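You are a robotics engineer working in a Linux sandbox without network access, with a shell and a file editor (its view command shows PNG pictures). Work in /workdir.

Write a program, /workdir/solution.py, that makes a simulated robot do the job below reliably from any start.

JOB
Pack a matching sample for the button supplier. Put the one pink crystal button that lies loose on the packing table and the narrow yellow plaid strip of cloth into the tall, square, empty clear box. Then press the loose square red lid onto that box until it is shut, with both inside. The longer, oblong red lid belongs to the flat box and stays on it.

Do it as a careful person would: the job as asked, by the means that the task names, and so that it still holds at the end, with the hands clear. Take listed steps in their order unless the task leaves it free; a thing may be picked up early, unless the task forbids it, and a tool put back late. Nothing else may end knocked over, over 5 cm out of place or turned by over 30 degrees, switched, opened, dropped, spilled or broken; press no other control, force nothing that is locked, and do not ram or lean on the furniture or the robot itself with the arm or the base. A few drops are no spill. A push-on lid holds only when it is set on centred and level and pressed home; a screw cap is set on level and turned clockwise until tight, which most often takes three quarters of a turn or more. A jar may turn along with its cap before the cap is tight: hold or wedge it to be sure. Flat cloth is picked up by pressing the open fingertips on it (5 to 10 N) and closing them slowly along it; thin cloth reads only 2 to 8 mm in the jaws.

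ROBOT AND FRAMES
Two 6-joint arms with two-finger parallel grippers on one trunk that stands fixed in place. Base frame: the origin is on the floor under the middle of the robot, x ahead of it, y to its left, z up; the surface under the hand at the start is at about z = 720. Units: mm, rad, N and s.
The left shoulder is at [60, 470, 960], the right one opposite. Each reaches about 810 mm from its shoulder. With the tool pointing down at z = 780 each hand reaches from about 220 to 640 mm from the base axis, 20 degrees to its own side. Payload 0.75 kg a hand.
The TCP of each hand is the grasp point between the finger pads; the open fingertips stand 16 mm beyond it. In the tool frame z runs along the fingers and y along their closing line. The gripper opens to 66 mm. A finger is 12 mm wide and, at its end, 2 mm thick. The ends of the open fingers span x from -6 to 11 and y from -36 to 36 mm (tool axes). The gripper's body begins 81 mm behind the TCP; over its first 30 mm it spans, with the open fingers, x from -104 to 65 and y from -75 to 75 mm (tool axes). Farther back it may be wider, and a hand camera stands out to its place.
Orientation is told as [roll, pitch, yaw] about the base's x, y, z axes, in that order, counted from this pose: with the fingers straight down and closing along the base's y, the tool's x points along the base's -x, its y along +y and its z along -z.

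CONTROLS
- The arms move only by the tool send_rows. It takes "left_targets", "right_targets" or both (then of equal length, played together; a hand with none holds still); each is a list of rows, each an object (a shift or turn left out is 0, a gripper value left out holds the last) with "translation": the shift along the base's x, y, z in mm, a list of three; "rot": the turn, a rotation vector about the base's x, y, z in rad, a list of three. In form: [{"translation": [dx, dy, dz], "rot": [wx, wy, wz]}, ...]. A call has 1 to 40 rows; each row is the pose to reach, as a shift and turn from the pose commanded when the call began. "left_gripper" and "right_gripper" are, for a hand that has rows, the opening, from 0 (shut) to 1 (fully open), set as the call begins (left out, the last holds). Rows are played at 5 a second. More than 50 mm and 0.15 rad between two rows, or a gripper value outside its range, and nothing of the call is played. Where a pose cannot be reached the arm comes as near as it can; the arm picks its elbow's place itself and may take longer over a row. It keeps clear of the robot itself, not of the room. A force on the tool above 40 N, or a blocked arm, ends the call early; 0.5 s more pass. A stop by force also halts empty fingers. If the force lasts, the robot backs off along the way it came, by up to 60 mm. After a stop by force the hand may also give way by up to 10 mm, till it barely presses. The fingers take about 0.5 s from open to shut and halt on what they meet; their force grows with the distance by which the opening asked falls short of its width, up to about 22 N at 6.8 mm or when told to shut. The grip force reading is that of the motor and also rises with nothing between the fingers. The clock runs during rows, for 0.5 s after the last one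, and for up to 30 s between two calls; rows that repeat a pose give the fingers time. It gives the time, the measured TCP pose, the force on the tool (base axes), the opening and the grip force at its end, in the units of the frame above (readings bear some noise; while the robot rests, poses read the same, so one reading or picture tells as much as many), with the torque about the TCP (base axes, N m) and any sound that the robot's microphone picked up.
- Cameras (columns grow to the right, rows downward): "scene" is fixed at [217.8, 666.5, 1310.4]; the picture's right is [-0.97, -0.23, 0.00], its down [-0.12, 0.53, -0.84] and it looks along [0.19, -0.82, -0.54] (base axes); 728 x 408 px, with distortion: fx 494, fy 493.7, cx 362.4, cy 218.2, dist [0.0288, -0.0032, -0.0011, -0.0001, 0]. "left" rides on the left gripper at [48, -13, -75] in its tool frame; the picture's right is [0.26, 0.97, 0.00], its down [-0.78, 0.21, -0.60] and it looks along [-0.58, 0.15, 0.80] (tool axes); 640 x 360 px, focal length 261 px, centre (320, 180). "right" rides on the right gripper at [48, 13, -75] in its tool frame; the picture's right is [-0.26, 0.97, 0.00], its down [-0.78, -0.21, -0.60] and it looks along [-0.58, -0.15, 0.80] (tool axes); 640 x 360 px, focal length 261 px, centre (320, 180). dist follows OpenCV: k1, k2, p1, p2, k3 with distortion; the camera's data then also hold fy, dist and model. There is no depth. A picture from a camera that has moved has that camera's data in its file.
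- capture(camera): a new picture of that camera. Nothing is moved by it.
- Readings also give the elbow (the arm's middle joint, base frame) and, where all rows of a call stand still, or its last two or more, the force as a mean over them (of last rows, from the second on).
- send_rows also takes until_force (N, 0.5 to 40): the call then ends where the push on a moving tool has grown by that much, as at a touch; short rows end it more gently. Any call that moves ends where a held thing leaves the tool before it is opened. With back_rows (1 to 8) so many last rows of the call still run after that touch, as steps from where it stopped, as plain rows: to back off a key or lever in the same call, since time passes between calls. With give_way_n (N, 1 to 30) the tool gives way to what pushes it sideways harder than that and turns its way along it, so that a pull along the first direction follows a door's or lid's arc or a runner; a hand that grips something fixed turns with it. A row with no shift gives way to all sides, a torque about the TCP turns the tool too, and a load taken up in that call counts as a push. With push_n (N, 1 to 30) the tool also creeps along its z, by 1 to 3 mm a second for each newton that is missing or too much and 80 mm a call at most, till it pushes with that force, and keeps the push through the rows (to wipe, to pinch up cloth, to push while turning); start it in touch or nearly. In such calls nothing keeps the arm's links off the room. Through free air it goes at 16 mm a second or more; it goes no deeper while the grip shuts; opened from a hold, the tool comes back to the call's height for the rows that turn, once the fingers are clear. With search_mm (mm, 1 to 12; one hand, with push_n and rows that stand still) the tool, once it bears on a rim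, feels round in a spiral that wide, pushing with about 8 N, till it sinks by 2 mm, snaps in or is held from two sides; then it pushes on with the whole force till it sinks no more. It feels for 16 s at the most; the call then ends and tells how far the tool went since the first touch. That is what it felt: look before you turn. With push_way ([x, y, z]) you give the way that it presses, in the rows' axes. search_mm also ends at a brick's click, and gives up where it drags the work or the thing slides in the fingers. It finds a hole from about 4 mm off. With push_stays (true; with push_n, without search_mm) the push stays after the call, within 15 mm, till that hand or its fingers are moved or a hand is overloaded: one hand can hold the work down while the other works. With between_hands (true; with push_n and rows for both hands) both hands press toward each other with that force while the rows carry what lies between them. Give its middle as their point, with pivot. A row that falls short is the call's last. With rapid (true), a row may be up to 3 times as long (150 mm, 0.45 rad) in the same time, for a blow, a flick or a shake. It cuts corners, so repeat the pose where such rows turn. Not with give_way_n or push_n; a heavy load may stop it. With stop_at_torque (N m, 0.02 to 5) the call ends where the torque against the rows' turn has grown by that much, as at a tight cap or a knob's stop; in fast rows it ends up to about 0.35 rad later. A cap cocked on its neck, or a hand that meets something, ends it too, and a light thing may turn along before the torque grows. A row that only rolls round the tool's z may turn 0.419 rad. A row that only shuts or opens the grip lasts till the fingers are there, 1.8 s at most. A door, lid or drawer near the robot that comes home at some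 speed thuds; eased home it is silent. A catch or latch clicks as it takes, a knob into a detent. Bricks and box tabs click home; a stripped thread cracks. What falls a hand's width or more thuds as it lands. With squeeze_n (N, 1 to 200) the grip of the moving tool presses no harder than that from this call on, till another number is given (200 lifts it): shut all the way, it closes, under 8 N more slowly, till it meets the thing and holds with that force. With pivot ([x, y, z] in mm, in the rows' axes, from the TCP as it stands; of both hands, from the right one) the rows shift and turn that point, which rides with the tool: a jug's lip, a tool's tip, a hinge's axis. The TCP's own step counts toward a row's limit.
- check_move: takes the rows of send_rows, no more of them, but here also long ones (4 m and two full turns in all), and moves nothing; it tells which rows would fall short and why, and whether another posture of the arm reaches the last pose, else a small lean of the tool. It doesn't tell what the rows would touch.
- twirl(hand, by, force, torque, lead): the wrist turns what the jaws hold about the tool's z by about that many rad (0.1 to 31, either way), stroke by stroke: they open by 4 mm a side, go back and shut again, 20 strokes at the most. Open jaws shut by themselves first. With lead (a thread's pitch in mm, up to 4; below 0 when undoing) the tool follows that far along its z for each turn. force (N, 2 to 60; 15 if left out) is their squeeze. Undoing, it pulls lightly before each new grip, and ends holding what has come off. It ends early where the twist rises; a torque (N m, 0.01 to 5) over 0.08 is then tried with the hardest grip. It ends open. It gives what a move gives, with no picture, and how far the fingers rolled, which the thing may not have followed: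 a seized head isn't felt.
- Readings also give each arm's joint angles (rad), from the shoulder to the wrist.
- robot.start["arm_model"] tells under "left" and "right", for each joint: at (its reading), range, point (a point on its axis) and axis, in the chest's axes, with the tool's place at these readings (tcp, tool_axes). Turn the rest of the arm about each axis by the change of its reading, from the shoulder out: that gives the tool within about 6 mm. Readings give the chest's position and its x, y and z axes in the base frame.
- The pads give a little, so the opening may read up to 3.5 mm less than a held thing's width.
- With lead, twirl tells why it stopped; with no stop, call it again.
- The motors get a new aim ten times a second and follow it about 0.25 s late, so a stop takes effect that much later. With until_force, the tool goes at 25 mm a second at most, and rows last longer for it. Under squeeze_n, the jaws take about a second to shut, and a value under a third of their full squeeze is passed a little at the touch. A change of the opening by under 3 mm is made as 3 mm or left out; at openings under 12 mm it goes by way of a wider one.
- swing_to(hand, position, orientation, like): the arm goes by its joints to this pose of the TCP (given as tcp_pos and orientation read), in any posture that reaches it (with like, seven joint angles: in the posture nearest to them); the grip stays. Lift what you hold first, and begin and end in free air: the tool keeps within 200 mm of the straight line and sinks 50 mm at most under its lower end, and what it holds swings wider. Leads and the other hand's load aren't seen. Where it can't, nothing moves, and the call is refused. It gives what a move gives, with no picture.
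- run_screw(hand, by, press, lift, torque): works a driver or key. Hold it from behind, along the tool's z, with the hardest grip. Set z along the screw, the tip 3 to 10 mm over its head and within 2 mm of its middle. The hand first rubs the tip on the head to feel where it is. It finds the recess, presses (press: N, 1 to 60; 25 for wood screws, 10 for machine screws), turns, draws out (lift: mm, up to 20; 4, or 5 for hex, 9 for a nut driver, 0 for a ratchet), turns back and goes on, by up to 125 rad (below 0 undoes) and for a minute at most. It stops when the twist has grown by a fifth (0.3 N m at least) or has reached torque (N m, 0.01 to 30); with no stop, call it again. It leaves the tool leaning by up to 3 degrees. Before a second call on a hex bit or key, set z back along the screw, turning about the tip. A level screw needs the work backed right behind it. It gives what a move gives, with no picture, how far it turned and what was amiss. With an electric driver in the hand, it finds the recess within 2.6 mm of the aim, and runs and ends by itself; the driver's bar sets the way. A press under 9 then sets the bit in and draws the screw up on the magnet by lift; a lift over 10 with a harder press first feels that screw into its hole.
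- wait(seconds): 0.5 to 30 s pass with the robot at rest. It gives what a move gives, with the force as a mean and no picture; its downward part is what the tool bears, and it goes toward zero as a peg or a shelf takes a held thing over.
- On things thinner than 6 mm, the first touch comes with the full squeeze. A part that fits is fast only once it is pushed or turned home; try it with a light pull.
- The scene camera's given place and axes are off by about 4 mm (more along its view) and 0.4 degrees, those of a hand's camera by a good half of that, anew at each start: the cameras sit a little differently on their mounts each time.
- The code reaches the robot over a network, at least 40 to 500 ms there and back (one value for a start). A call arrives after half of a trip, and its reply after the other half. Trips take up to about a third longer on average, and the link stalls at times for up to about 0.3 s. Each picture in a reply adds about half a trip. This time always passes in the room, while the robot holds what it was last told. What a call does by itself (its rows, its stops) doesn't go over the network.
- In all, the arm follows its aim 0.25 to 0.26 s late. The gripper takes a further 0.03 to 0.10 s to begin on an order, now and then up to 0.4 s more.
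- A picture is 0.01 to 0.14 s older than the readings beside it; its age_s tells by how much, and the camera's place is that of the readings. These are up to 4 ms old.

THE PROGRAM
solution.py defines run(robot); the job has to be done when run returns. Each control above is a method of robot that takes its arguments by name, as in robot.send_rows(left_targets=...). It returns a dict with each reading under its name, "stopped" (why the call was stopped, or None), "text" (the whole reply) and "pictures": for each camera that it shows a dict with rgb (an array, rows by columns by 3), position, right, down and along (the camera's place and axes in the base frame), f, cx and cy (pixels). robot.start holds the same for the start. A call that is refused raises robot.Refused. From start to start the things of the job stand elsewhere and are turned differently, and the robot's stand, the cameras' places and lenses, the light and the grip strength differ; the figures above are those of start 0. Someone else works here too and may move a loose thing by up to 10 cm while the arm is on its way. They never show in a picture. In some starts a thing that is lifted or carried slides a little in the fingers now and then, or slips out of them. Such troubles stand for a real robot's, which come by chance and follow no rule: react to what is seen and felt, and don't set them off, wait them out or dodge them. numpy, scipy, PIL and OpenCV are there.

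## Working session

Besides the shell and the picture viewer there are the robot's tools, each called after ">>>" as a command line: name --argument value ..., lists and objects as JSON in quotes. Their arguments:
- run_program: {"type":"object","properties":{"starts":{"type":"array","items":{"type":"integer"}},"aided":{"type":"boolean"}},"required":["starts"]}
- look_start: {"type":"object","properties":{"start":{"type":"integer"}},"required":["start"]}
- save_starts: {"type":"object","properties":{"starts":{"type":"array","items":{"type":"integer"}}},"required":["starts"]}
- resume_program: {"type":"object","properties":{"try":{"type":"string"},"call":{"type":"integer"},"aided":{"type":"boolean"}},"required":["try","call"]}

Start 0 reads:
time_s: 0.0
left_tcp_pos: [313.4, 165.5, 1098.7]
left_orientation: [0.009, 0.007, -0.002]
left_force: [0.3, -0.3, -1.3]
left_moment: [-0.02, -0.07, 0.0]
left_opening: 66.1
left_finger_force: 0.1
left_joint angles: [0.876, 0.147, 0.0, 1.255, 0.0, 1.752, 0.874]
left_elbow: [126.0, 391.1, 1247.9]
right_tcp_pos: [329.5, -127.5, 997.8]
right_orientation: [-0.009, 0.011, 0.0]
right_force: [0.2, -0.3, -0.7]
right_moment: [-0.05, 0.03, 0.02]
right_opening: 66.1
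right_finger_force: 0.0
right_joint angles: [0.902, 0.281, 0.0, 1.403, 0.003, 1.47, 0.901]
right_elbow: [147.0, -360.0, 1232.0]
chest position: [-0.2, 0.1, 960.2]
chest axes: [[1.0, -0.0002, 0.0], [0.0002, 1.0, 0.0], [0.0, 0.0, 1.0]]
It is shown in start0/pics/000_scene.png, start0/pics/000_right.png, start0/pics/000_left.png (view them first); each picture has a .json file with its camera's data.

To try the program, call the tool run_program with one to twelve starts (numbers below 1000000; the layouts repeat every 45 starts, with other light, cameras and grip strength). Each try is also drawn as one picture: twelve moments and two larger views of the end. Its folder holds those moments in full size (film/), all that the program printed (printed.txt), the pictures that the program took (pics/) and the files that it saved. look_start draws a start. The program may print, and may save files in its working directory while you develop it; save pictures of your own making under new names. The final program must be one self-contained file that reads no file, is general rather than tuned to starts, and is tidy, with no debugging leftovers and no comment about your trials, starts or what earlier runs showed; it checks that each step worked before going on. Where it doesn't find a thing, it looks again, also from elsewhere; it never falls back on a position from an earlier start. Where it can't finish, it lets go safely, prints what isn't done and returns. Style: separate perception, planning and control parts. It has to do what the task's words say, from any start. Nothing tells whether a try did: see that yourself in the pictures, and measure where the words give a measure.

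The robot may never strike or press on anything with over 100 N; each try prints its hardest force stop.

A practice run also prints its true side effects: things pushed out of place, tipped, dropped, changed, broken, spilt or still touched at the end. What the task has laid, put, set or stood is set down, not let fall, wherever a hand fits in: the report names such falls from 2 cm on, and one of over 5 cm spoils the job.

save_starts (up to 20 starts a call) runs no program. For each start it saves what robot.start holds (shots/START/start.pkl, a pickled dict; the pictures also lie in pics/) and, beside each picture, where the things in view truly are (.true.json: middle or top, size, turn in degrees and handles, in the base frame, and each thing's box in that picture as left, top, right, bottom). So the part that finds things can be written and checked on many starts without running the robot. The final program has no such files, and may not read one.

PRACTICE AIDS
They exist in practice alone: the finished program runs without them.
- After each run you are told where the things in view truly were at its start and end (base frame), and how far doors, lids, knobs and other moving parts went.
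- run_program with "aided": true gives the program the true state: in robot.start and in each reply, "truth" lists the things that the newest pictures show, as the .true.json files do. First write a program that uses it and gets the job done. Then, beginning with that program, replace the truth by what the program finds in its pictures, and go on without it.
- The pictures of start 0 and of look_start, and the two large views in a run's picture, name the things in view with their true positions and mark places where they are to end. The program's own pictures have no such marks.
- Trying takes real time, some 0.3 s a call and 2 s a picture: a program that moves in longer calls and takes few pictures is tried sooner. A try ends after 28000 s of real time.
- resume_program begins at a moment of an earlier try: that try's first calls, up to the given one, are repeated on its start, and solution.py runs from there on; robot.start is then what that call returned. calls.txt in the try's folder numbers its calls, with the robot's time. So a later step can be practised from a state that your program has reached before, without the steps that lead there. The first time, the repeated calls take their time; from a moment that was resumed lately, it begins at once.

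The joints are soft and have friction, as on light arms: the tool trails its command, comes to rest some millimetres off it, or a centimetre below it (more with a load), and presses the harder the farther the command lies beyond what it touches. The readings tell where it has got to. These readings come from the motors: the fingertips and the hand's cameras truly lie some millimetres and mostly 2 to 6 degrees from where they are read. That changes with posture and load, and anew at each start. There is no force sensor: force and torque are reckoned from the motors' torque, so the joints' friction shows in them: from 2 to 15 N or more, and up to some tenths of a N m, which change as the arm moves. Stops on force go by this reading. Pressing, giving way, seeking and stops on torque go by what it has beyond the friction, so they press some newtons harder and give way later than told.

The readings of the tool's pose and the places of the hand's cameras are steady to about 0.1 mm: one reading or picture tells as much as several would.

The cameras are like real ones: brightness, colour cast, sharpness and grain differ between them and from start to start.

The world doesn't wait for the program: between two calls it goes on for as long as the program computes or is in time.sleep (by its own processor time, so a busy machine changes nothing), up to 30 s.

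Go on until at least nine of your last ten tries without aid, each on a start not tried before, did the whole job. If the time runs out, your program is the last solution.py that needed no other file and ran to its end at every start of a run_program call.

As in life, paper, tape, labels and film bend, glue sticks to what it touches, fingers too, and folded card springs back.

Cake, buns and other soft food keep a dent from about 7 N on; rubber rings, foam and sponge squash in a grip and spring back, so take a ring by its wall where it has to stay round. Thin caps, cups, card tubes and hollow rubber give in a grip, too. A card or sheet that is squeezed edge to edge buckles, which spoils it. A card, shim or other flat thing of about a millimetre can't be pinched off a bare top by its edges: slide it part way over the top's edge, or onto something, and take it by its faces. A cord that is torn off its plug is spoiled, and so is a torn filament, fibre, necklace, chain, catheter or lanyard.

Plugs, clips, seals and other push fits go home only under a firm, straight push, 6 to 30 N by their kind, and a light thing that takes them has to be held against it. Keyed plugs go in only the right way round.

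```bash
cd /workdir; ls -laR . | head -50; cat start0/pics/*.json; nproc; free -g; python3 -c "import cv2, scipy, numpy; print(cv2.__version__, scipy.__version__, numpy.__version__)"
```

```text
.:
total 16
drwxr-xr-x  4 agent agent 4096 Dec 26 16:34 .
drwxr-xr-x 22 root  root  4096 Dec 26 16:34 ..
drwxr-xr-x  2 agent agent 4096 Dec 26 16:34 pics
drwxr-xr-x  3 agent agent 4096 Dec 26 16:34 start0

./pics:
total 8
drwxr-xr-x 2 agent agent 4096 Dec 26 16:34 .
drwxr-xr-x 4 agent agent 4096 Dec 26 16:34 ..

./start0:
total 12
drwxr-xr-x 3 agent agent 4096 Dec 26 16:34 .
drwxr-xr-x 4 agent agent 4096 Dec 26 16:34 ..
drwxr-xr-x 2 agent agent 4096 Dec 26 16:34 pics

./start0/pics:
total 1108
drwxr-xr-x 2 agent agent   4096 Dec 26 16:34 .
drwxr-xr-x 3 agent agent   4096 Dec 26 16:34 ..
-rw-r--r-- 1 agent agent    196 Jan  1  1970 000_left.json
-rw-r--r-- 1 agent agent 328110 Jan  1  1970 000_left.png
-rw-r--r-- 1 agent agent    198 Jan  1  1970 000_right.json
-rw-r--r-- 1 agent agent 328877 Jan  1  1970 000_right.png
-rw-r--r-- 1 agent agent    274 Jan  1  1970 000_scene.json
-rw-r--r-- 1 agent agent 448544 Jan  1  1970 000_scene.png
{"position": [265.8, 152.5, 1174.9], "right": [-0.2549, 0.9669, 0.0099], "down": [0.7798, 0.1995, 0.5935], "along": [0.5718, 0.1591, -0.8048], "f": 260.6, "cx": 320.0, "cy": 180.0, "age_s": 0.029}{"position": [282.6, -113.6, 1072.0], "right": [0.2551, 0.9669, -0.0103], "down": [0.7813, -0.1998, 0.5914], "along": [0.5697, -0.1588, -0.8063], "f": 260.6, "cx": 320.0, "cy": 180.0, "age_s": 0.03}{"position": [217.8, 666.5, 1310.4], "right": [-0.9743, -0.2254, 0.0], "down": [-0.1226, 0.53, -0.8391], "along": [0.1891, -0.8175, -0.544], "f": 494.0, "cx": 362.4, "cy": 218.2, "fy": 493.7, "dist": [0.0288, -0.0032, -0.0011, -0.0001, 0], "model": "radial", "age_s":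 0.077}2
               total        used        free      shared  buff/cache   available
Mem:               3           0           3           0           0           3
Swap:              0           0           0
4.12.0 1.16.1 2.3.5
```

View /workdir/start0/pics/000_scene.png

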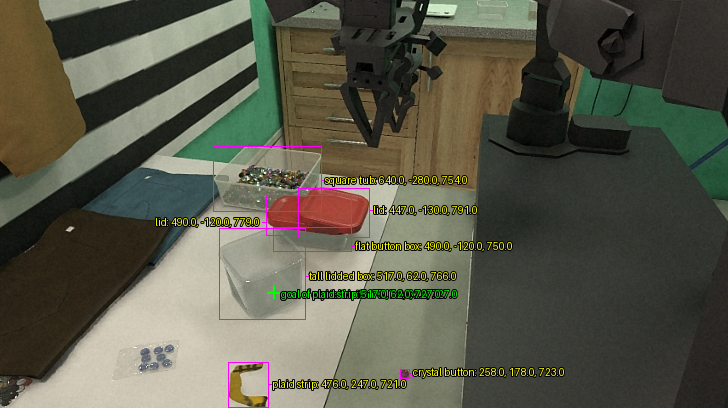

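View /workdir/start0/pics/000_right.png

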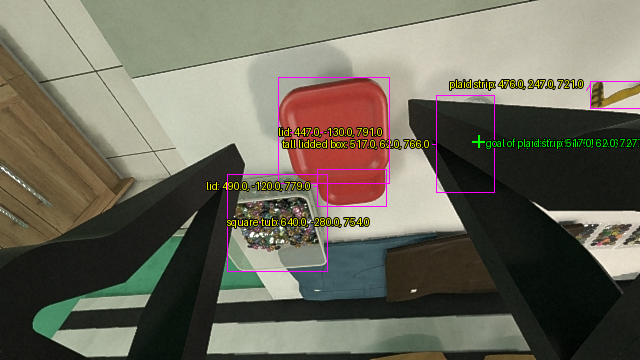

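View /workdir/start0/pics/000_left.png

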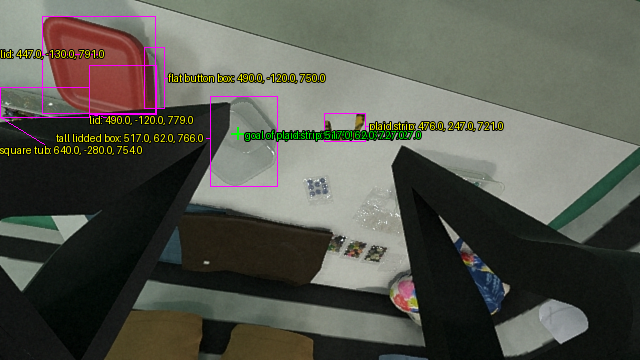

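>>> save_starts --starts '[0,1,2,3,4,5,6,7,8,9,10,11,12,13,14,15,16,17,18,19]'

```text
shots/0: start.pkl, pics/000_scene.true.json, pics/000_right.true.json, pics/000_left.true.json
shots/1: start.pkl, pics/000_scene.true.json, pics/000_right.true.json, pics/000_left.true.json
shots/2: start.pkl, pics/000_scene.true.json, pics/000_right.true.json, pics/000_left.true.json
shots/3: start.pkl, pics/000_scene.true.json, pics/000_right.true.json, pics/000_left.true.json
shots/4: start.pkl, pics/000_scene.true.json, pics/000_right.true.json, pics/000_left.true.json
shots/5: start.pkl, pics/000_scene.true.json, pics/000_right.true.json, pics/000_left.true.json
shots/6: start.pkl, pics/000_scene.true.json, pics/000_right.true.json, pics/000_left.true.json
shots/7: start.pkl, pics/000_scene.true.json, pics/000_right.true.json, pics/000_left.true.json
shots/8: start.pkl, pics/000_scene.true.json, pics/000_right.true.json, pics/000_left.true.json
shots/9: start.pkl, pics/000_scene.true.json, pics/000_right.true.json, pics/000_left.true.json
shots/10: start.pkl, pics/000_scene.true.json, pics/000_right.true.json, pics/000_left.true.json
shots/11: start.pkl, pics/000_scene.true.json, pics/000_right.true.json, pics/000_left.true.json
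shots/12: start.pkl, pics/000_scene.true.json, pics/000_right.true.json, pics/000_left.true.json
shots/13: start.pkl, pics/000_scene.true.json, pics/000_right.true.json, pics/000_left.true.json
shots/14: start.pkl, pics/000_scene.true.json, pics/000_right.true.json, pics/000_left.true.json
shots/15: start.pkl, pics/000_scene.true.json, pics/000_right.true.json, pics/000_left.true.json
shots/16: start.pkl, pics/000_scene.true.json, pics/000_right.true.json, pics/000_left.true.json
shots/17: start.pkl, pics/000_scene.true.json, pics/000_right.true.json, pics/000_left.true.json
shots/18: start.pkl, pics/000_scene.true.json, pics/000_right.true.json, pics/000_left.true.json
shots/19: start.pkl, pics/000_scene.true.json, pics/000_right.true.json, pics/000_left.true.json
```

>>> look_start --start 1

```text
time_s: 0.0
left_tcp_pos: [385.1, 265.9, 1030.8]
left_orientation: [0.005, 0.011, -0.002]
left_force: [-0.3, -0.2, 0.4]
left_moment: [0.02, -0.03, 0.01]
left_opening: 66.1
left_finger_force: 0.2
left_joint angles: [0.56, 0.093, 0.0, 1.553, 0.002, 1.508, 0.559]
left_elbow: [134.0, 424.1, 1253.1]
right_tcp_pos: [283.9, -57.0, 1049.2]
right_orientation: [-0.012, 0.005, 0.0]
right_force: [0.7, 1.4, 1.0]
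right_moment: [-0.08, 0.02, -0.04]
right_opening: 66.1
right_finger_force: 0.1
right_joint angles: [1.075, 0.412, 0.0, 1.031, 0.0, 1.71, 1.073]
right_elbow: [143.0, -315.9, 1211.0]
chest position: [0.1, -0.1, 960.0]
chest axes: [[1.0, -0.0002, 0.0], [0.0002, 1.0, 0.0], [0.0, 0.0, 1.0]]
pictures: runs/002_start1/pics/000_scene.png, runs/002_start1/pics/000_right.png, runs/002_start1/pics/000_left.png
```

>>> save_starts --starts '[20,21,22,23,24,25,26,27,28,29,30,31,32,33,34,35,36,37,38,39]'

```text
shots/20: start.pkl, pics/000_scene.true.json, pics/000_right.true.json, pics/000_left.true.json
shots/21: start.pkl, pics/000_scene.true.json, pics/000_right.true.json, pics/000_left.true.json
shots/22: start.pkl, pics/000_scene.true.json, pics/000_right.true.json, pics/000_left.true.json
shots/23: start.pkl, pics/000_scene.true.json, pics/000_right.true.json, pics/000_left.true.json
shots/24: start.pkl, pics/000_scene.true.json, pics/000_right.true.json, pics/000_left.true.json
shots/25: start.pkl, pics/000_scene.true.json, pics/000_right.true.json, pics/000_left.true.json
shots/26: start.pkl, pics/000_scene.true.json, pics/000_right.true.json, pics/000_left.true.json
shots/27: start.pkl, pics/000_scene.true.json, pics/000_right.true.json, pics/000_left.true.json
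shots/28: start.pkl, pics/000_scene.true.json, pics/000_right.true.json, pics/000_left.true.json
shots/29: start.pkl, pics/000_scene.true.json, pics/000_right.true.json, pics/000_left.true.json
shots/30: start.pkl, pics/000_scene.true.json, pics/000_right.true.json, pics/000_left.true.json
shots/31: start.pkl, pics/000_scene.true.json, pics/000_right.true.json, pics/000_left.true.json
shots/32: start.pkl, pics/000_scene.true.json, pics/000_right.true.json, pics/000_left.true.json
shots/33: start.pkl, pics/000_scene.true.json, pics/000_right.true.json, pics/000_left.true.json
shots/34: start.pkl, pics/000_scene.true.json, pics/000_right.true.json, pics/000_left.true.json
shots/35: start.pkl, pics/000_scene.true.json, pics/000_right.true.json, pics/000_left.true.json
shots/36: start.pkl, pics/000_scene.true.json, pics/000_right.true.json, pics/000_left.true.json
shots/37: start.pkl, pics/000_scene.true.json, pics/000_right.true.json, pics/000_left.true.json
shots/38: start.pkl, pics/000_scene.true.json, pics/000_right.true.json, pics/000_left.true.json
shots/39: start.pkl, pics/000_scene.true.json, pics/000_right.true.json, pics/000_left.true.json
```

```bash
cd /workdir; ls -R shots/0; for f in shots/0/pics/*true.json; do echo $f; cat $f; echo; done; python3 -c "
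import pickle
d=pickle.load(open('shots/0/start.pkl','rb'))
for k,v in d.items():
    if k=='pictures':
        for c,p in v.items(): print(c,{a:(b if a!='rgb' else b.shape) for a,b in p.items()})
    else: print(k,':',v)
"
```

```text
shots/0:
pics
start.pkl

shots/0/pics:
000_left.json
000_left.png
000_left.true.json
000_right.json
000_right.png
000_right.true.json
000_scene.json
000_scene.png
000_scene.true.json
shots/0/pics/000_left.true.json
{"time_s": 0.0, "things": [{"name": "crystal button", "centre": [258.0, 178.0, 723.0], "size": [14.0, 14.0, 5.0], "yaw": 93.0, "tilt": 0, "foot_top_z": [720.0, 725.0]}, {"name": "tall lidded box", "centre": [517.0, 62.0, 766.0], "size": [117.0, 117.0, 93.0], "yaw": 139.0, "tilt": 0, "foot_top_z": [720.0, 813.0], "box": [210, 96, 277, 186]}, {"name": "plaid strip", "centre": [476.0, 247.0, 721.0], "corners": [[501.0, 218.0, 721.0], [483.0, 272.0, 721.0], [433.0, 273.0, 721.0], [466.0, 204.0, 724.0]], "top_z": 724.0, "own_corners": [[433.0, 273.0, 721.0], [466.0, 204.0, 724.0], [501.0, 218.0, 721.0], [495.0, 254.0, 721.0]], "lies_open": 1.0, "box": [324, 113, 365, 141]}, {"name": "lid", "centre": [447.0, -130.0, 791.0], "size": [125.0, 125.0, 17.0], "yaw": -90.0, "tilt": 7, "foot_top_z": [774.0, 808.0], "box": [42, 16, 155, 113]}, {"name": "lid", "centre": [490.0, -120.0, 779.0], "size": [170.0, 98.0, 17.0], "yaw": 0.0, "tilt": 0, "foot_top_z": [771.0, 788.0], "box": [89, 65, 156, 114]}, {"name": "flat button box", "centre": [490.0, -120.0, 750.0], "size": [162.0, 90.0, 61.0], "yaw": 0.0, "tilt": 0, "foot_top_z": [720.0, 781.0], "box": [144, 47, 164, 108]}, {"name": "square tub", "centre": [640.0, -280.0, 754.0], "size": [183.0, 195.0, 68.0], "yaw": -90.0, "tilt": 0, "foot_top_z": [720.0, 788.0], "box": [0, 87, 89, 117]}]}
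shots/0/pics/000_right.true.json
{"time_s": 0.0, "things": [{"name": "crystal button", "centre": [258.0, 178.0, 723.0], "size": [14.0, 14.0, 5.0], "yaw": 93.0, "tilt": 0, "foot_top_z": [720.0, 725.0]}, {"name": "tall lidded box", "centre": [517.0, 62.0, 766.0], "size": [117.0, 117.0, 93.0], "yaw": 139.0, "tilt": 0, "foot_top_z": [720.0, 813.0], "box": [436, 95, 494, 192]}, {"name": "plaid strip", "centre": [476.0, 247.0, 721.0], "corners": [[501.0, 218.0, 721.0], [483.0, 272.0, 721.0], [433.0, 273.0, 721.0], [466.0, 204.0, 724.0]], "top_z": 724.0, "own_corners": [[433.0, 273.0, 721.0], [466.0, 204.0, 724.0], [501.0, 218.0, 721.0], [495.0, 254.0, 721.0]], "lies_open": 1.0, "box": [590, 81, 640, 108]}, {"name": "lid", "centre": [447.0, -130.0, 791.0], "size": [125.0, 125.0, 17.0], "yaw": -90.0, "tilt": 7, "foot_top_z": [774.0, 808.0], "box": [278, 77, 389, 183]}, {"name": "lid", "centre": [490.0, -120.0, 779.0], "size": [170.0, 98.0, 17.0], "yaw": 0.0, "tilt": 0, "foot_top_z": [771.0, 788.0], "box": [317, 169, 386, 206]}, {"name": "flat button box", "centre": [490.0, -120.0, 750.0], "size": [162.0, 90.0, 61.0], "yaw": 0.0, "tilt": 0, "foot_top_z": [720.0, 781.0]}, {"name": "square tub", "centre": [640.0, -280.0, 754.0], "size": [183.0, 195.0, 68.0], "yaw": -90.0, "tilt": 0, "foot_top_z": [720.0, 788.0], "box": [227, 174, 327, 271]}]}
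shots/0/pics/000_scene.true.json
{"time_s": 0.0, "things": [{"name": "crystal button", "centre": [258.0, 178.0, 723.0], "size": [14.0, 14.0, 5.0], "yaw": 93.0, "tilt": 0, "foot_top_z": [720.0, 725.0], "box": [400, 369, 409, 378]}, {"name": "tall lidded box", "centre": [517.0, 62.0, 766.0], "size": [117.0, 117.0, 93.0], "yaw": 139.0, "tilt": 0, "foot_top_z": [720.0, 813.0], "box": [219, 228, 305, 319]}, {"name": "plaid strip", "centre": [476.0, 247.0, 721.0], "corners": [[501.0, 218.0, 721.0], [483.0, 272.0, 721.0], [433.0, 273.0, 721.0], [466.0, 204.0, 724.0]], "top_z": 724.0, "own_corners": [[433.0, 273.0, 721.0], [466.0, 204.0, 724.0], [501.0, 218.0, 721.0], [495.0, 254.0, 721.0]], "lies_open": 1.0, "box": [228, 362, 268, 407]}, {"name": "lid", "centre": [447.0, -130.0, 791.0], "size": [125.0, 125.0, 17.0], "yaw": -90.0, "tilt": 7, "foot_top_z": [774.0, 808.0], "box": [298, 188, 369, 237]}, {"name": "lid", "centre": [490.0, -120.0, 779.0], "size": [170.0, 98.0, 17.0], "yaw": 0.0, "tilt": 0, "foot_top_z": [771.0, 788.0], "box": [266, 195, 351, 235]}, {"name": "flat button box", "centre": [490.0, -120.0, 750.0], "size": [162.0, 90.0, 61.0], "yaw": 0.0, "tilt": 0, "foot_top_z": [720.0, 781.0], "box": [273, 227, 351, 251]}, {"name": "square tub", "centre": [640.0, -280.0, 754.0], "size": [183.0, 195.0, 68.0], "yaw": -90.0, "tilt": 0, "foot_top_z": [720.0, 788.0], "box": [213, 146, 321, 211]}]}
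stopped : None
text : time_s: 0.0
left_tcp_pos: [313.4, 165.5, 1098.7]
left_orientation: [0.009, 0.007, -0.002]
left_force: [0.3, -0.3, -1.3]
left_moment: [-0.02, -0.07, 0.0]
left_opening: 66.1
left_finger_force: 0.1
left_joint angles: [0.876, 0.147, 0.0, 1.255, 0.0, 1.752, 0.874]
left_elbow: [126.0, 391.1, 1247.9]
right_tcp_pos: [329.5, -127.5, 997.8]
right_orientation: [-0.009, 0.011, 0.0]
right_force: [0.2, -0.3, -0.7]
right_moment: [-0.05, 0.03, 0.02]
right_opening: 66.1
right_finger_force: 0.0
right_joint angles: [0.902, 0.281, 0.0, 1.403, 0.003, 1.47, 0.901]
right_elbow: [147.0, -360.0, 1232.0]
chest position: [-0.2, 0.1, 960.2]
chest axes: [[1.0, -0.0002, 0.0], [0.0002, 1.0, 0.0], [0.0, 0.0, 1.0]]
time_s : 0.0
left_tcp_pos : [313.4, 165.5, 1098.7]
left_orientation : [0.009, 0.007, -0.002]
left_force : [0.3, -0.3, -1.3]
left_moment : [-0.02, -0.07, 0.0]
left_opening : 66.1
left_finger_force : 0.1
left_joint angles : [0.876, 0.147, 0.0, 1.255, 0.0, 1.752, 0.874]
left_elbow : [126.0, 391.1, 1247.9]
right_tcp_pos : [329.5, -127.5, 997.8]
right_orientation : [-0.009, 0.011, 0.0]
right_force : [0.2, -0.3, -0.7]
right_moment : [-0.05, 0.03, 0.02]
right_opening : 66.1
right_finger_force : 0.0
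right_joint angles : [0.902, 0.281, 0.0, 1.403, 0.003, 1.47, 0.901]
right_elbow : [147.0, -360.0, 1232.0]
chest position : [-0.2, 0.1, 960.2]
chest axes : [[1.0, -0.0002, 0.0], [0.0002, 1.0, 0.0], [0.0, 0.0, 1.0]]
scene {'position': array([ 217.8,  666.5, 1310.4]), 'right': array([-0.9743, -0.2254,  0.    ]), 'down': array([-0.1226,  0.53  , -0.8391]), 'along': array([ 0.1891, -0.8175, -0.544 ]), 'f': 494.0, 'cx': 362.4, 'cy': 218.2, 'fy': 493.7, 'dist': array([ 0.0288, -0.0032, -0.0011, -0.0001,  0.    ]), 'model': 'radial', 'age_s': 0.077, 'rgb': (408, 728, 3)}
right {'position': array([ 282.6, -113.6, 1072. ]), 'right': array([ 0.2551,  0.9669, -0.0103]), 'down': array([ 0.7813, -0.1998,  0.5914]), 'along': array([ 0.5697, -0.1588, -0.8063]), 'f': 260.6, 'cx': 320.0, 'cy': 180.0, 'age_s': 0.03, 'rgb': (360, 640, 3)}
left {'position': array([ 265.8,  152.5, 1174.9]), 'right': array([-0.2549,  0.9669,  0.0099]), 'down': array([0.7798, 0.1995, 0.5935]), 'along': array([ 0.5718,  0.1591, -0.8048]), 'f': 260.6, 'cx': 320.0, 'cy': 180.0, 'age_s': 0.029, 'rgb': (360, 640, 3)}
arm_model : {'left': {'at': [0.87668, 0.14731, 0.0, 1.25472, 0.00087, 1.75214, 0.87476], 'range': [[-3.05433, 3.05433], [-1.81514, 1.22173], [0.0, 0.0], [0.03491, 3.10669], [-3.05433, 3.05433], [-1.8326, 2.19911], [-3.05433, 3.05433]], 'point': [[60.0, 470.0, -48.1], [60.0, 470.0, 0.0], [60.0, 470.0, 0.0], [125.8, 390.9, 288.0], [252.0, 239.4, 321.6], [315.0, 163.6, 338.4], [314.1, 164.5, 233.7]], 'axis': [[0.0, 0.0, -1.0], [0.7686, 0.6397, 0.0], [0.0, 0.0, 0.0], [0.7686, 0.6397, 0.0], [-0.6306, 0.7577, -0.1681], [0.7687, 0.6396, -0.0009], [0.0086, -0.009, 0.9999]], 'slides': [False, False, False, False, False, False, False], 'tcp': [313.4, 165.4, 138.7], 'tool_axes': [[-1.0, 0.0013, 0.0078], [0.0014, 1.0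, 0.0089], [-0.0078, 0.009, -0.9999]]}, 'right': {'at': [0.90251, 0.28152, 0.0, 1.40307, 0.00367, 1.47027, 0.90059], 'range': [[-3.05433, 3.05433], [-1.81514, 1.22173], [0.0, 0.0], [0.03491, 3.10669], [-3.05433, 3.05433], [-1.8326, 2.19911], [-3.05433, 3.05433]], 'point': [[60.0, -470.0, -48.0], [60.0, -470.0, 0.0], [60.0, -470.0, 0.0], [147.1, -359.7, 271.6], [270.2, -203.7, 248.9], [331.8, -125.7, 237.6], [330.6, -126.6, 132.8]], 'axis': [[0.0, 0.0, 1.0], [-0.7849, 0.6196, 0.0], [0.0, 0.0, 0.0], [-0.7849, 0.6196, 0.0], [0.6156, 0.7799, -0.1135], [-0.7847, 0.6199, 0.0037], [-0.0111, -0.0081, -0.9999]], 'slides': [False, False, False, False, False, False, False], 'tcp': [329.6, -127.3, 37.9], 'tool_axes': [[-0.9999, -0.0008, 0.0103], [-0.0009, 1.0, -0.0081], [-0.0103, -0.0081, -0.9999]]}}
```

>>> save_starts --starts '[40,41,42,43,44,45,46,47,48,49]'

```text
shots/40: start.pkl, pics/000_scene.true.json, pics/000_right.true.json, pics/000_left.true.json
shots/41: start.pkl, pics/000_scene.true.json, pics/000_right.true.json, pics/000_left.true.json
shots/42: start.pkl, pics/000_scene.true.json, pics/000_right.true.json, pics/000_left.true.json
shots/43: start.pkl, pics/000_scene.true.json, pics/000_right.true.json, pics/000_left.true.json
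shots/44: start.pkl, pics/000_scene.true.json, pics/000_right.true.json, pics/000_left.true.json
shots/45: start.pkl, pics/000_scene.true.json, pics/000_right.true.json, pics/000_left.true.json
shots/46: start.pkl, pics/000_scene.true.json, pics/000_right.true.json, pics/000_left.true.json
shots/47: start.pkl, pics/000_scene.true.json, pics/000_right.true.json, pics/000_left.true.json
shots/48: start.pkl, pics/000_scene.true.json, pics/000_right.true.json, pics/000_left.true.json
shots/49: start.pkl, pics/000_scene.true.json, pics/000_right.true.json, pics/000_left.true.json
```

```bash
cd /workdir; cat > tbl.py <<'E'
import json,pickle,numpy as np
for s in range(50):
    t=json.load(open(f'shots/{s}/pics/000_scene.true.json'))['things']
    d=pickle.load(open(f'shots/{s}/start.pkl','rb'))
    o=[]
    for x in t:
        n=x['name'][:6]
        if n=='square': o.append(f"tub{[int(v) for v in x['centre'][:2]]}"); continue
        if n=='flat b': o.append(f"flat{[int(v) for v in x['centre'][:2]]}y{x['yaw']:.0f}"); continue
        if n=='lid' and x['size'][0]>150 : continue
        o.append(f"{n}{[int(v) for v in x['centre']]}"+(f"y{x['yaw']:.0f}t{x['tilt']}" if 'yaw' in x and n!='crysta' else '')+(f"s{[int(v) for v in x['size']]}" if n in('tall l',) else '')+('' if 'box' in x else '*'))
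    print(s,' '.join(o).replace(', ',','))
E
python3 tbl.py
```

```text
0 crysta[258,178,723] tall l[517,62,766]y139t0s[117,117,93] plaid [476,247,721] lid[447,-130,791]y-90t7 flat[490,-120]y0 tub[640,-280]
1 crysta[213,145,723] tall l[440,90,766]y141t0s[117,117,93] plaid [426,297,721] lid[397,-80,791]y-90t7 flat[440,-70]y0 lilac [553,287,723]y-6t2 lilac [564,261,723]y26t2* lilac [566,280,723]y4t0 lilac [567,296,723]y-76t0 lilac [578,268,723]y86t0* small [584,287,724] lilac [581,301,723]y-36t0* lilac [586,287,723]y-86t0* lilac [596,275,723]y-28t1* lilac [484,474,729]y42t12
2 crysta[335,68,723] tall l[521,65,766]y4t0s[117,117,93] plaid [426,247,721] lid[397,-130,791]y-90t7 flat[440,-120]y0 lilac [553,237,723]y-6t2 lilac [564,211,723]y26t2 lilac [566,230,723]y4t0 lilac [567,246,723]y-76t0 lilac [578,218,723]y86t0 small [584,237,724] lilac [581,251,723]y-36t0 lilac [586,237,723]y-86t0 lilac [595,225,723]y-28t1 lilac [484,424,729]y42t12
3 crysta[449,107,723] tall l[366,-21,766]y67t0s[117,117,93] plaid [426,197,721] lid[397,-180,791]y-90t7 flat[440,-170]y0 lilac [553,187,723]y-6t2 lilac [564,161,723]y26t2 lilac [566,180,723]y4t0 lilac [567,196,723]y-76t0 lilac [578,168,723]y86t0 small [584,187,724] lilac [586,187,723]y-86t0 lilac [581,201,723]y-36t0 lilac [595,175,723]y-28t1 tub[590,-330]
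4 crysta[377,161,723] tall l[524,120,766]y-178t0s[117,117,93] plaid [426,247,721] lid[397,-130,791]y-90t7 flat[440,-120]y0 lilac [553,237,723]y-6t2* lilac [564,211,723]y26t2* lilac [566,230,723]y4t0* lilac [567,246,723]y-76t0* lilac [484,424,729]y42t12* lilac [475,434,728]y84t2* lilac [498,426,732]y-13t21* lilac [578,218,723]y86t0* lilac [581,251,723]y-36t0* small [584,237,724]*
5 crysta[473,184,723] tall l[580,79,766]y154t0s[117,117,93] plaid [476,297,721] lid[447,-80,791]y-90t7 flat[490,-70]y0 lilac [603,287,723]y-6t2* lilac [614,261,723]y26t2* lilac [616,280,723]y4t0* lilac [617,296,723]y-76t0* lilac [628,268,723]y86t0* small [634,287,724]* lilac [631,301,723]y-36t0* lilac [636,287,723]y-86t0* lilac [646,275,723]y-28t1* tub[640,-230]
6 crysta[389,148,723] tall l[527,-24,766]y-157t0s[117,117,93] plaid [426,197,721] lid[397,-180,791]y-90t7 flat[440,-170]y0 lilac [553,187,723]y-6t2 lilac [564,161,723]y26t2 lilac [566,180,723]y4t0 lilac [567,196,723]y-76t0 lilac [578,168,723]y86t0 small [584,187,724] lilac [581,201,723]y-36t0 lilac [586,187,723]y-86t0 lilac [595,175,723]y-28t1* lilac [484,374,729]y42t12
7 crysta[397,56,723] tall l[501,70,766]y-6t0s[117,117,93] plaid [426,197,721] lid[397,-180,791]y-90t7 flat[440,-170]y0 lilac [552,187,723]y-6t2 lilac [564,162,723]y26t2 lilac [566,180,723]y5t0 lilac [567,197,723]y-76t0 lilac [578,168,723]y86t0 small [584,187,724] lilac [581,201,723]y-36t0 lilac [484,374,729]y42t12 lilac [586,187,723]y-86t0 lilac [475,384,728]y84t2
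8 crysta[374,159,723] tall l[572,40,766]y-56t0s[117,117,93] plaid [426,247,721] lid[397,-130,791]y-90t7 flat[440,-120]y0 lilac [552,237,723]y-6t2 lilac [564,212,723]y26t2 tub[590,-280] lilac [566,230,723]y5t0 lilac [578,218,723]y86t0 lilac [567,247,723]y-76t0 small [584,237,724] lilac [586,237,723]y-86t0 lilac [581,251,723]y-36t0 lilac [595,225,723]y-28t1
9 crysta[346,253,723] tall l[329,31,766]y53t0s[117,117,93] plaid [426,247,721] lid[397,-130,791]y-90t7 flat[440,-120]y0
10 crysta[339,354,723] tall l[372,72,766]y99t0s[117,117,93] plaid [426,297,721] lid[397,-80,791]y-90t7 flat[440,-70]y0 lilac [564,261,723]y26t2* lilac [553,287,723]y-6t2 lilac [566,280,723]y4t0 lilac [567,296,723]y-76t0 small [584,287,724] lilac [586,287,723]y-86t0* lilac [581,301,723]y-36t0*
11 crysta[302,30,723] tall l[596,-19,766]y78t0s[117,117,93] plaid [476,197,721] lid[447,-180,791]y-90t7 flat[490,-170]y0 lilac [603,187,723]y-6t2 lilac [614,161,723]y26t2 lilac [616,180,723]y4t0 lilac [617,196,723]y-76t0 lilac [628,168,723]y86t0 small [634,187,724] lilac [636,187,723]y-86t0 lilac [631,201,723]y-36t0 lilac [645,175,723]y-28t1
12 crysta[230,176,723] tall l[476,68,766]y127t0s[117,117,93] plaid [476,247,721] lid[447,-130,791]y-90t7 flat[490,-120]y0
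13 crysta[287,88,723] tall l[440,90,766]y15t0s[117,117,93] plaid [426,247,721] lid[397,-130,791]y-90t7 flat[440,-120]y0 tub[590,-280]
14 crysta[273,156,723] tall l[541,115,766]y-126t0s[117,117,93] plaid [426,297,721] lid[397,-80,791]y-90t7 flat[440,-70]y0
15 crysta[327,201,723] tall l[381,36,766]y-78t0s[117,117,93] plaid [426,197,721] lid[397,-180,791]y-90t7 flat[440,-170]y0 lilac [552,187,723]y-6t2* lilac [564,162,723]y26t2 lilac [566,180,723]y5t0* lilac [567,197,723]y-76t0* lilac [578,168,723]y86t0 lilac [581,201,723]y-36t0 small [584,187,724] lilac [586,187,723]y-86t0 lilac [595,175,723]y-28t1 lilac [475,384,728]y84t2*
16 crysta[351,173,723] tall l[346,56,766]y-146t0s[117,117,93] plaid [426,247,721] lid[397,-130,791]y-90t7 flat[440,-120]y0 tub[590,-280] lilac [552,237,723]y-6t2* lilac [564,212,723]y26t2* lilac [566,230,723]y5t0* lilac [567,247,723]y-76t0* lilac [578,218,723]y86t0* small [584,237,724]* lilac [586,237,723]y-86t0* lilac [581,251,723]y-36t0* lilac [595,225,723]y-28t1*
17 crysta[454,170,723] tall l[561,40,766]y-178t0s[117,117,93] plaid [426,247,721] lid[397,-130,791]y-90t7 flat[440,-120]y0 lilac [553,237,723]y-6t2 lilac [564,211,723]y26t2 lilac [566,230,723]y4t0 lilac [567,246,723]y-76t0 lilac [578,218,723]y86t0 small [584,237,724] lilac [581,251,723]y-36t0 lilac [586,237,723]y-86t0 lilac [595,225,723]y-28t1 lilac [484,424,729]y42t12*
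18 crysta[294,8,723] tall l[429,-23,766]y42t0s[117,117,93] plaid [426,197,721] lid[397,-180,791]y-90t7 flat[440,-170]y0
19 crysta[388,203,723] tall l[415,79,766]y100t0s[117,117,93] plaid [426,247,721] lid[397,-130,791]y-90t7 flat[440,-120]y0 tub[590,-280]
20 crysta[316,104,723] tall l[527,109,766]y-117t0s[117,117,93] plaid [426,297,721] lid[397,-80,791]y-90t7 flat[440,-70]y0 tub[590,-230] lilac [552,287,723]y-6t2 lilac [564,262,723]y26t2 lilac [566,280,723]y5t0 lilac [567,297,723]y-76t0 lilac [578,268,723]y86t0 small [584,287,724] lilac [581,301,723]y-36t0 lilac [586,287,723]y-86t0 lilac [595,275,723]y-28t1
21 crysta[389,302,723] tall l[452,77,766]y106t0s[117,117,93] plaid [426,247,721] lid[397,-130,791]y-90t7 flat[440,-120]y0 tub[590,-280] lilac [552,237,723]y-6t2* lilac [564,212,723]y26t2*
22 crysta[403,158,723] tall l[509,98,766]y-168t0s[117,117,93] plaid [426,297,721] lid[397,-80,791]y-90t7 flat[440,-70]y0 lilac [552,287,723]y-6t2* lilac [564,262,723]y26t2* lilac [566,280,723]y5t0* lilac [567,297,723]y-76t0* lilac [578,268,723]y86t0* small [584,287,724]* lilac [581,301,723]y-36t0* lilac [586,287,723]y-86t0* lilac [595,275,723]y-28t1* tub[590,-230]
23 crysta[398,230,723] tall l[434,4,766]y-132t0s[117,117,93] plaid [476,197,721] lid[447,-180,791]y-90t7 flat[490,-170]y0 lilac [603,187,723]y-6t2* lilac [614,161,723]y26t2* lilac [616,180,723]y4t0* lilac [617,196,723]y-76t0* lilac [628,168,723]y86t0* small [634,187,724]* lilac [636,187,723]y-86t0* lilac [631,201,723]y-36t0* lilac [645,175,723]y-28t1* tub[640,-330]
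24 crysta[287,251,723] tall l[490,94,766]y-76t0s[117,117,93] plaid [426,247,721] lid[397,-130,791]y-90t7 flat[440,-120]y0 tub[590,-280] lilac [553,237,723]y-6t2* lilac [564,211,723]y26t2* lilac [566,230,723]y4t0* lilac [567,246,723]y-76t0* lilac [578,218,723]y86t0* small [584,237,724] lilac [586,237,723]y-86t0* lilac [581,251,723]y-36t0* lilac [595,225,723]y-28t1*
25 crysta[307,193,723] tall l[494,102,766]y-52t0s[117,117,93] plaid [426,247,721] lid[397,-130,791]y-90t7 flat[440,-120]y0 lilac [553,237,723]y-6t2 lilac [564,211,723]y26t2 lilac [566,230,723]y4t0 lilac [567,246,723]y-76t0 lilac [578,218,723]y86t0 lilac [484,424,729]y42t12* lilac [581,251,723]y-36t0 small [584,237,724] lilac [475,434,728]y84t2* lilac [586,237,723]y-86t0
26 crysta[315,120,723] tall l[571,137,766]y140t0s[117,117,93] plaid [476,297,721] lid[447,-80,791]y-90t7 flat[490,-70]y0 lilac [603,287,723]y-6t2 lilac [614,261,723]y26t2 lilac [616,280,723]y4t0 lilac [617,296,723]y-76t0 lilac [628,268,723]y86t0 small [634,287,724] tub[640,-230] lilac [631,301,723]y-36t0 lilac [636,287,723]y-86t0 lilac [646,275,723]y-28t1
27 crysta[411,128,723] tall l[551,72,766]y8t0s[117,117,93] plaid [426,197,721] lid[397,-180,791]y-90t7 flat[440,-170]y0 tub[590,-330] lilac [564,161,723]y26t2
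28 crysta[340,207,723] tall l[388,4,766]y-137t0s[117,117,93] plaid [426,197,721] lid[397,-180,791]y-90t7 flat[440,-170]y0 lilac [552,187,723]y-6t2 lilac [564,162,723]y26t2 lilac [566,180,723]y5t0 lilac [567,197,723]y-76t0 lilac [578,168,723]y86t0 small [584,187,724] lilac [581,201,723]y-36t0 lilac [586,187,723]y-86t0 lilac [595,175,723]y-28t1 narrow[581,325,722]*
29 crysta[386,187,723] tall l[325,71,766]y67t0s[117,117,93] plaid [426,247,721] lid[397,-130,791]y-90t7 flat[440,-120]y0 lilac [553,237,723]y-6t2* lilac [564,211,723]y26t2* lilac [566,230,723]y4t0* lilac [567,246,723]y-76t0* lilac [578,218,723]y86t0* small [584,237,724]* lilac [581,251,723]y-36t0* lilac [586,237,723]y-86t0* lilac [595,225,723]y-28t1* lilac [498,426,732]y-13t21
30 crysta[209,87,723] tall l[496,101,766]y61t0s[117,117,93] plaid [426,247,721] lid[397,-130,791]y-90t7 flat[440,-120]y0 lilac [552,237,723]y-6t2 lilac [564,212,723]y26t2 lilac [566,230,723]y5t0 tub[590,-280] lilac [578,218,723]y86t0 lilac [567,247,723]y-76t0 small [584,237,724] lilac [586,237,723]y-86t0 lilac [581,251,723]y-36t0 lilac [595,225,723]y-28t1
31 crysta[214,114,723] tall l[494,84,766]y-44t0s[117,117,93] plaid [426,247,721] lid[397,-130,791]y-90t7 flat[440,-120]y0 lilac [553,237,723]y-6t2 lilac [564,211,723]y26t2 lilac [566,230,723]y4t0 lilac [578,218,723]y86t0 lilac [567,246,723]y-76t0 small [584,237,724] lilac [586,237,723]y-86t0 lilac [581,251,723]y-36t0 lilac [595,225,723]y-28t1
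32 crysta[391,126,723] tall l[497,28,766]y72t0s[117,117,93] plaid [476,247,721] lid[447,-130,791]y-90t7
33 crysta[390,89,723] tall l[531,50,766]y71t0s[117,117,93] plaid [476,247,721] lid[447,-130,791]y-90t7 flat[490,-120]y0 lilac [603,237,723]y-6t2 lilac [614,211,723]y26t2 lilac [616,230,723]y4t0 lilac [617,246,723]y-76t0 lilac [628,218,723]y86t0 small [634,237,724] lilac [631,251,723]y-36t0 lilac [636,237,723]y-86t0 lilac [525,434,728]y84t2 lilac [548,426,732]y-13t21
34 tall l[398,107,766]y7t0s[117,117,93] plaid [426,297,721] lid[397,-80,791]y-90t7 flat[440,-70]y0 tub[590,-230] lilac [552,287,723]y-6t2 lilac [564,262,723]y26t2 lilac [566,280,723]y5t0 lilac [567,297,723]y-76t0 lilac [578,268,723]y86t0 small [584,287,724] lilac [581,301,723]y-36t0 lilac [586,287,723]y-86t0 lilac [595,275,723]y-28t1 lilac [475,484,728]y84t2*
35 crysta[483,193,723] tall l[510,86,766]y69t0s[117,117,93] plaid [476,297,721] lid[447,-80,791]y-90t7 flat[490,-70]y0 tub[640,-230] lilac [603,287,723]y-6t2 lilac [614,261,723]y26t2
36 crysta[208,107,723] tall l[524,92,766]y-68t0s[117,117,93] plaid [426,247,721] lid[397,-130,791]y-90t7 flat[440,-120]y0 lilac [552,237,723]y-6t2 lilac [564,212,723]y26t2 lilac [566,230,723]y5t0 lilac [578,218,723]y86t0 lilac [567,247,723]y-76t0 small [584,237,724] lilac [586,237,723]y-86t0 lilac [581,251,723]y-36t0 lilac [595,225,723]y-28t1 lilac [484,424,729]y42t12
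37 crysta[507,239,723] tall l[569,83,766]y-120t0s[117,117,93] plaid [478,245,721] lid[447,-130,791]y-90t7 lilac [603,237,723]y-6t2 lilac [614,211,723]y26t2 lilac [616,230,723]y4t0 lilac [617,246,723]y-76t0* lilac [628,218,723]y86t0 small [634,237,724] lilac [631,251,723]y-36t0* lilac [636,237,723]y-86t0* lilac [645,225,723]y-28t1* flat[490,-120]y0 narrow[631,375,722]*
38 crysta[362,101,723] tall l[365,-38,766]y-85t0s[117,117,93] plaid [426,197,721] lid[397,-180,791]y-90t7 flat[440,-170]y0 lilac [552,187,723]y-6t2* lilac [564,162,723]y26t2 lilac [566,180,723]y5t0 lilac [567,197,723]y-76t0 lilac [578,168,723]y86t0 tub[590,-330] small [584,187,724] lilac [586,187,723]y-86t0 lilac [581,201,723]y-36t0 lilac [595,175,723]y-28t1
39 crysta[197,226,723] tall l[320,100,766]y150t0s[117,117,93] plaid [426,247,721] lid[397,-130,791]y-90t7 flat[440,-120]y0 tub[590,-280]
40 crysta[405,64,723] tall l[518,89,766]y-82t0s[117,117,93] plaid [476,247,721] lid[447,-130,791]y-90t7 flat[490,-120]y0
41 crysta[369,242,723] tall l[598,68,766]y101t0s[117,117,93] plaid [476,247,721] lid[447,-130,791]y-90t7 flat[490,-120]y0 tub[640,-280]
42 crysta[397,164,723] tall l[411,29,766]y-16t0s[117,117,93] plaid [476,197,721] lid[447,-180,791]y-90t7 flat[490,-170]y0 tub[640,-330]
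43 crysta[284,166,723] tall l[546,66,766]y-8t0s[117,117,93] plaid [476,247,721] lid[447,-130,791]y-90t7 flat[490,-120]y0 lilac [603,237,723]y-6t2 lilac [614,211,723]y26t2 lilac [616,230,723]y4t0 lilac [617,246,723]y-76t0 lilac [628,218,723]y86t0 small [634,237,724] lilac [631,251,723]y-36t0 lilac [636,237,723]y-86t0 tub[640,-280] lilac [645,225,723]y-28t1
44 crysta[339,203,723] tall l[384,42,766]y-145t0s[117,117,93] plaid [426,247,721] lid[397,-130,791]y-90t7 flat[440,-120]y0 lilac [564,211,723]y26t2 lilac [553,237,723]y-6t2 lilac [566,230,723]y4t0 lilac [578,218,723]y86t0* lilac [567,246,723]y-76t0 small [584,237,724] lilac [586,237,723]y-86t0* lilac [581,251,723]y-36t0* lilac [595,225,723]y-28t1* tub[590,-280]
45 crysta[258,178,723] tall l[517,62,766]y139t0s[117,117,93] plaid [476,247,721] lid[447,-130,791]y-90t7 flat[490,-120]y0 lilac [602,237,723]y-6t2 lilac [614,212,723]y26t2 lilac [616,230,723]y5t0 lilac [628,218,723]y86t0 lilac [617,247,723]y-76t0 small [634,237,724] lilac [636,237,723]y-86t0 lilac [631,251,723]y-36t0 lilac [645,225,723]y-28t1
46 crysta[213,145,723] tall l[440,90,766]y141t0s[117,117,93] plaid [426,297,721] lid[397,-80,791]y-90t7 flat[440,-70]y0
47 crysta[335,68,723] tall l[521,65,766]y4t0s[117,117,93] plaid [426,247,721] lid[397,-130,791]y-90t7 flat[440,-120]y0 tub[590,-280]
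48 crysta[449,107,723] tall l[366,-21,766]y67t0s[117,117,93] plaid [426,197,721] lid[397,-180,791]y-90t7 flat[440,-170]y0 lilac [553,187,723]y-6t2 lilac [564,161,723]y26t2 lilac [566,180,723]y4t0 lilac [578,168,723]y86t0 lilac [567,196,723]y-76t0 small [584,187,724] lilac [586,187,723]y-86t0 lilac [581,201,723]y-36t0 lilac [595,175,723]y-28t1 lilac [484,374,729]y42t12
49 crysta[377,161,723] tall l[524,120,766]y-178t0s[117,117,93] plaid [426,247,721] lid[397,-130,791]y-90t7 flat[440,-120]y0 lilac [553,237,723]y-6t2 lilac [564,211,723]y26t2 lilac [566,230,723]y4t0 lilac [567,246,723]y-76t0 lilac [578,218,723]y86t0 small [584,237,724] lilac [581,251,723]y-36t0 lilac [586,237,723]y-86t0 lilac [595,225,723]y-28t1 lilac [484,424,729]y42t12
```

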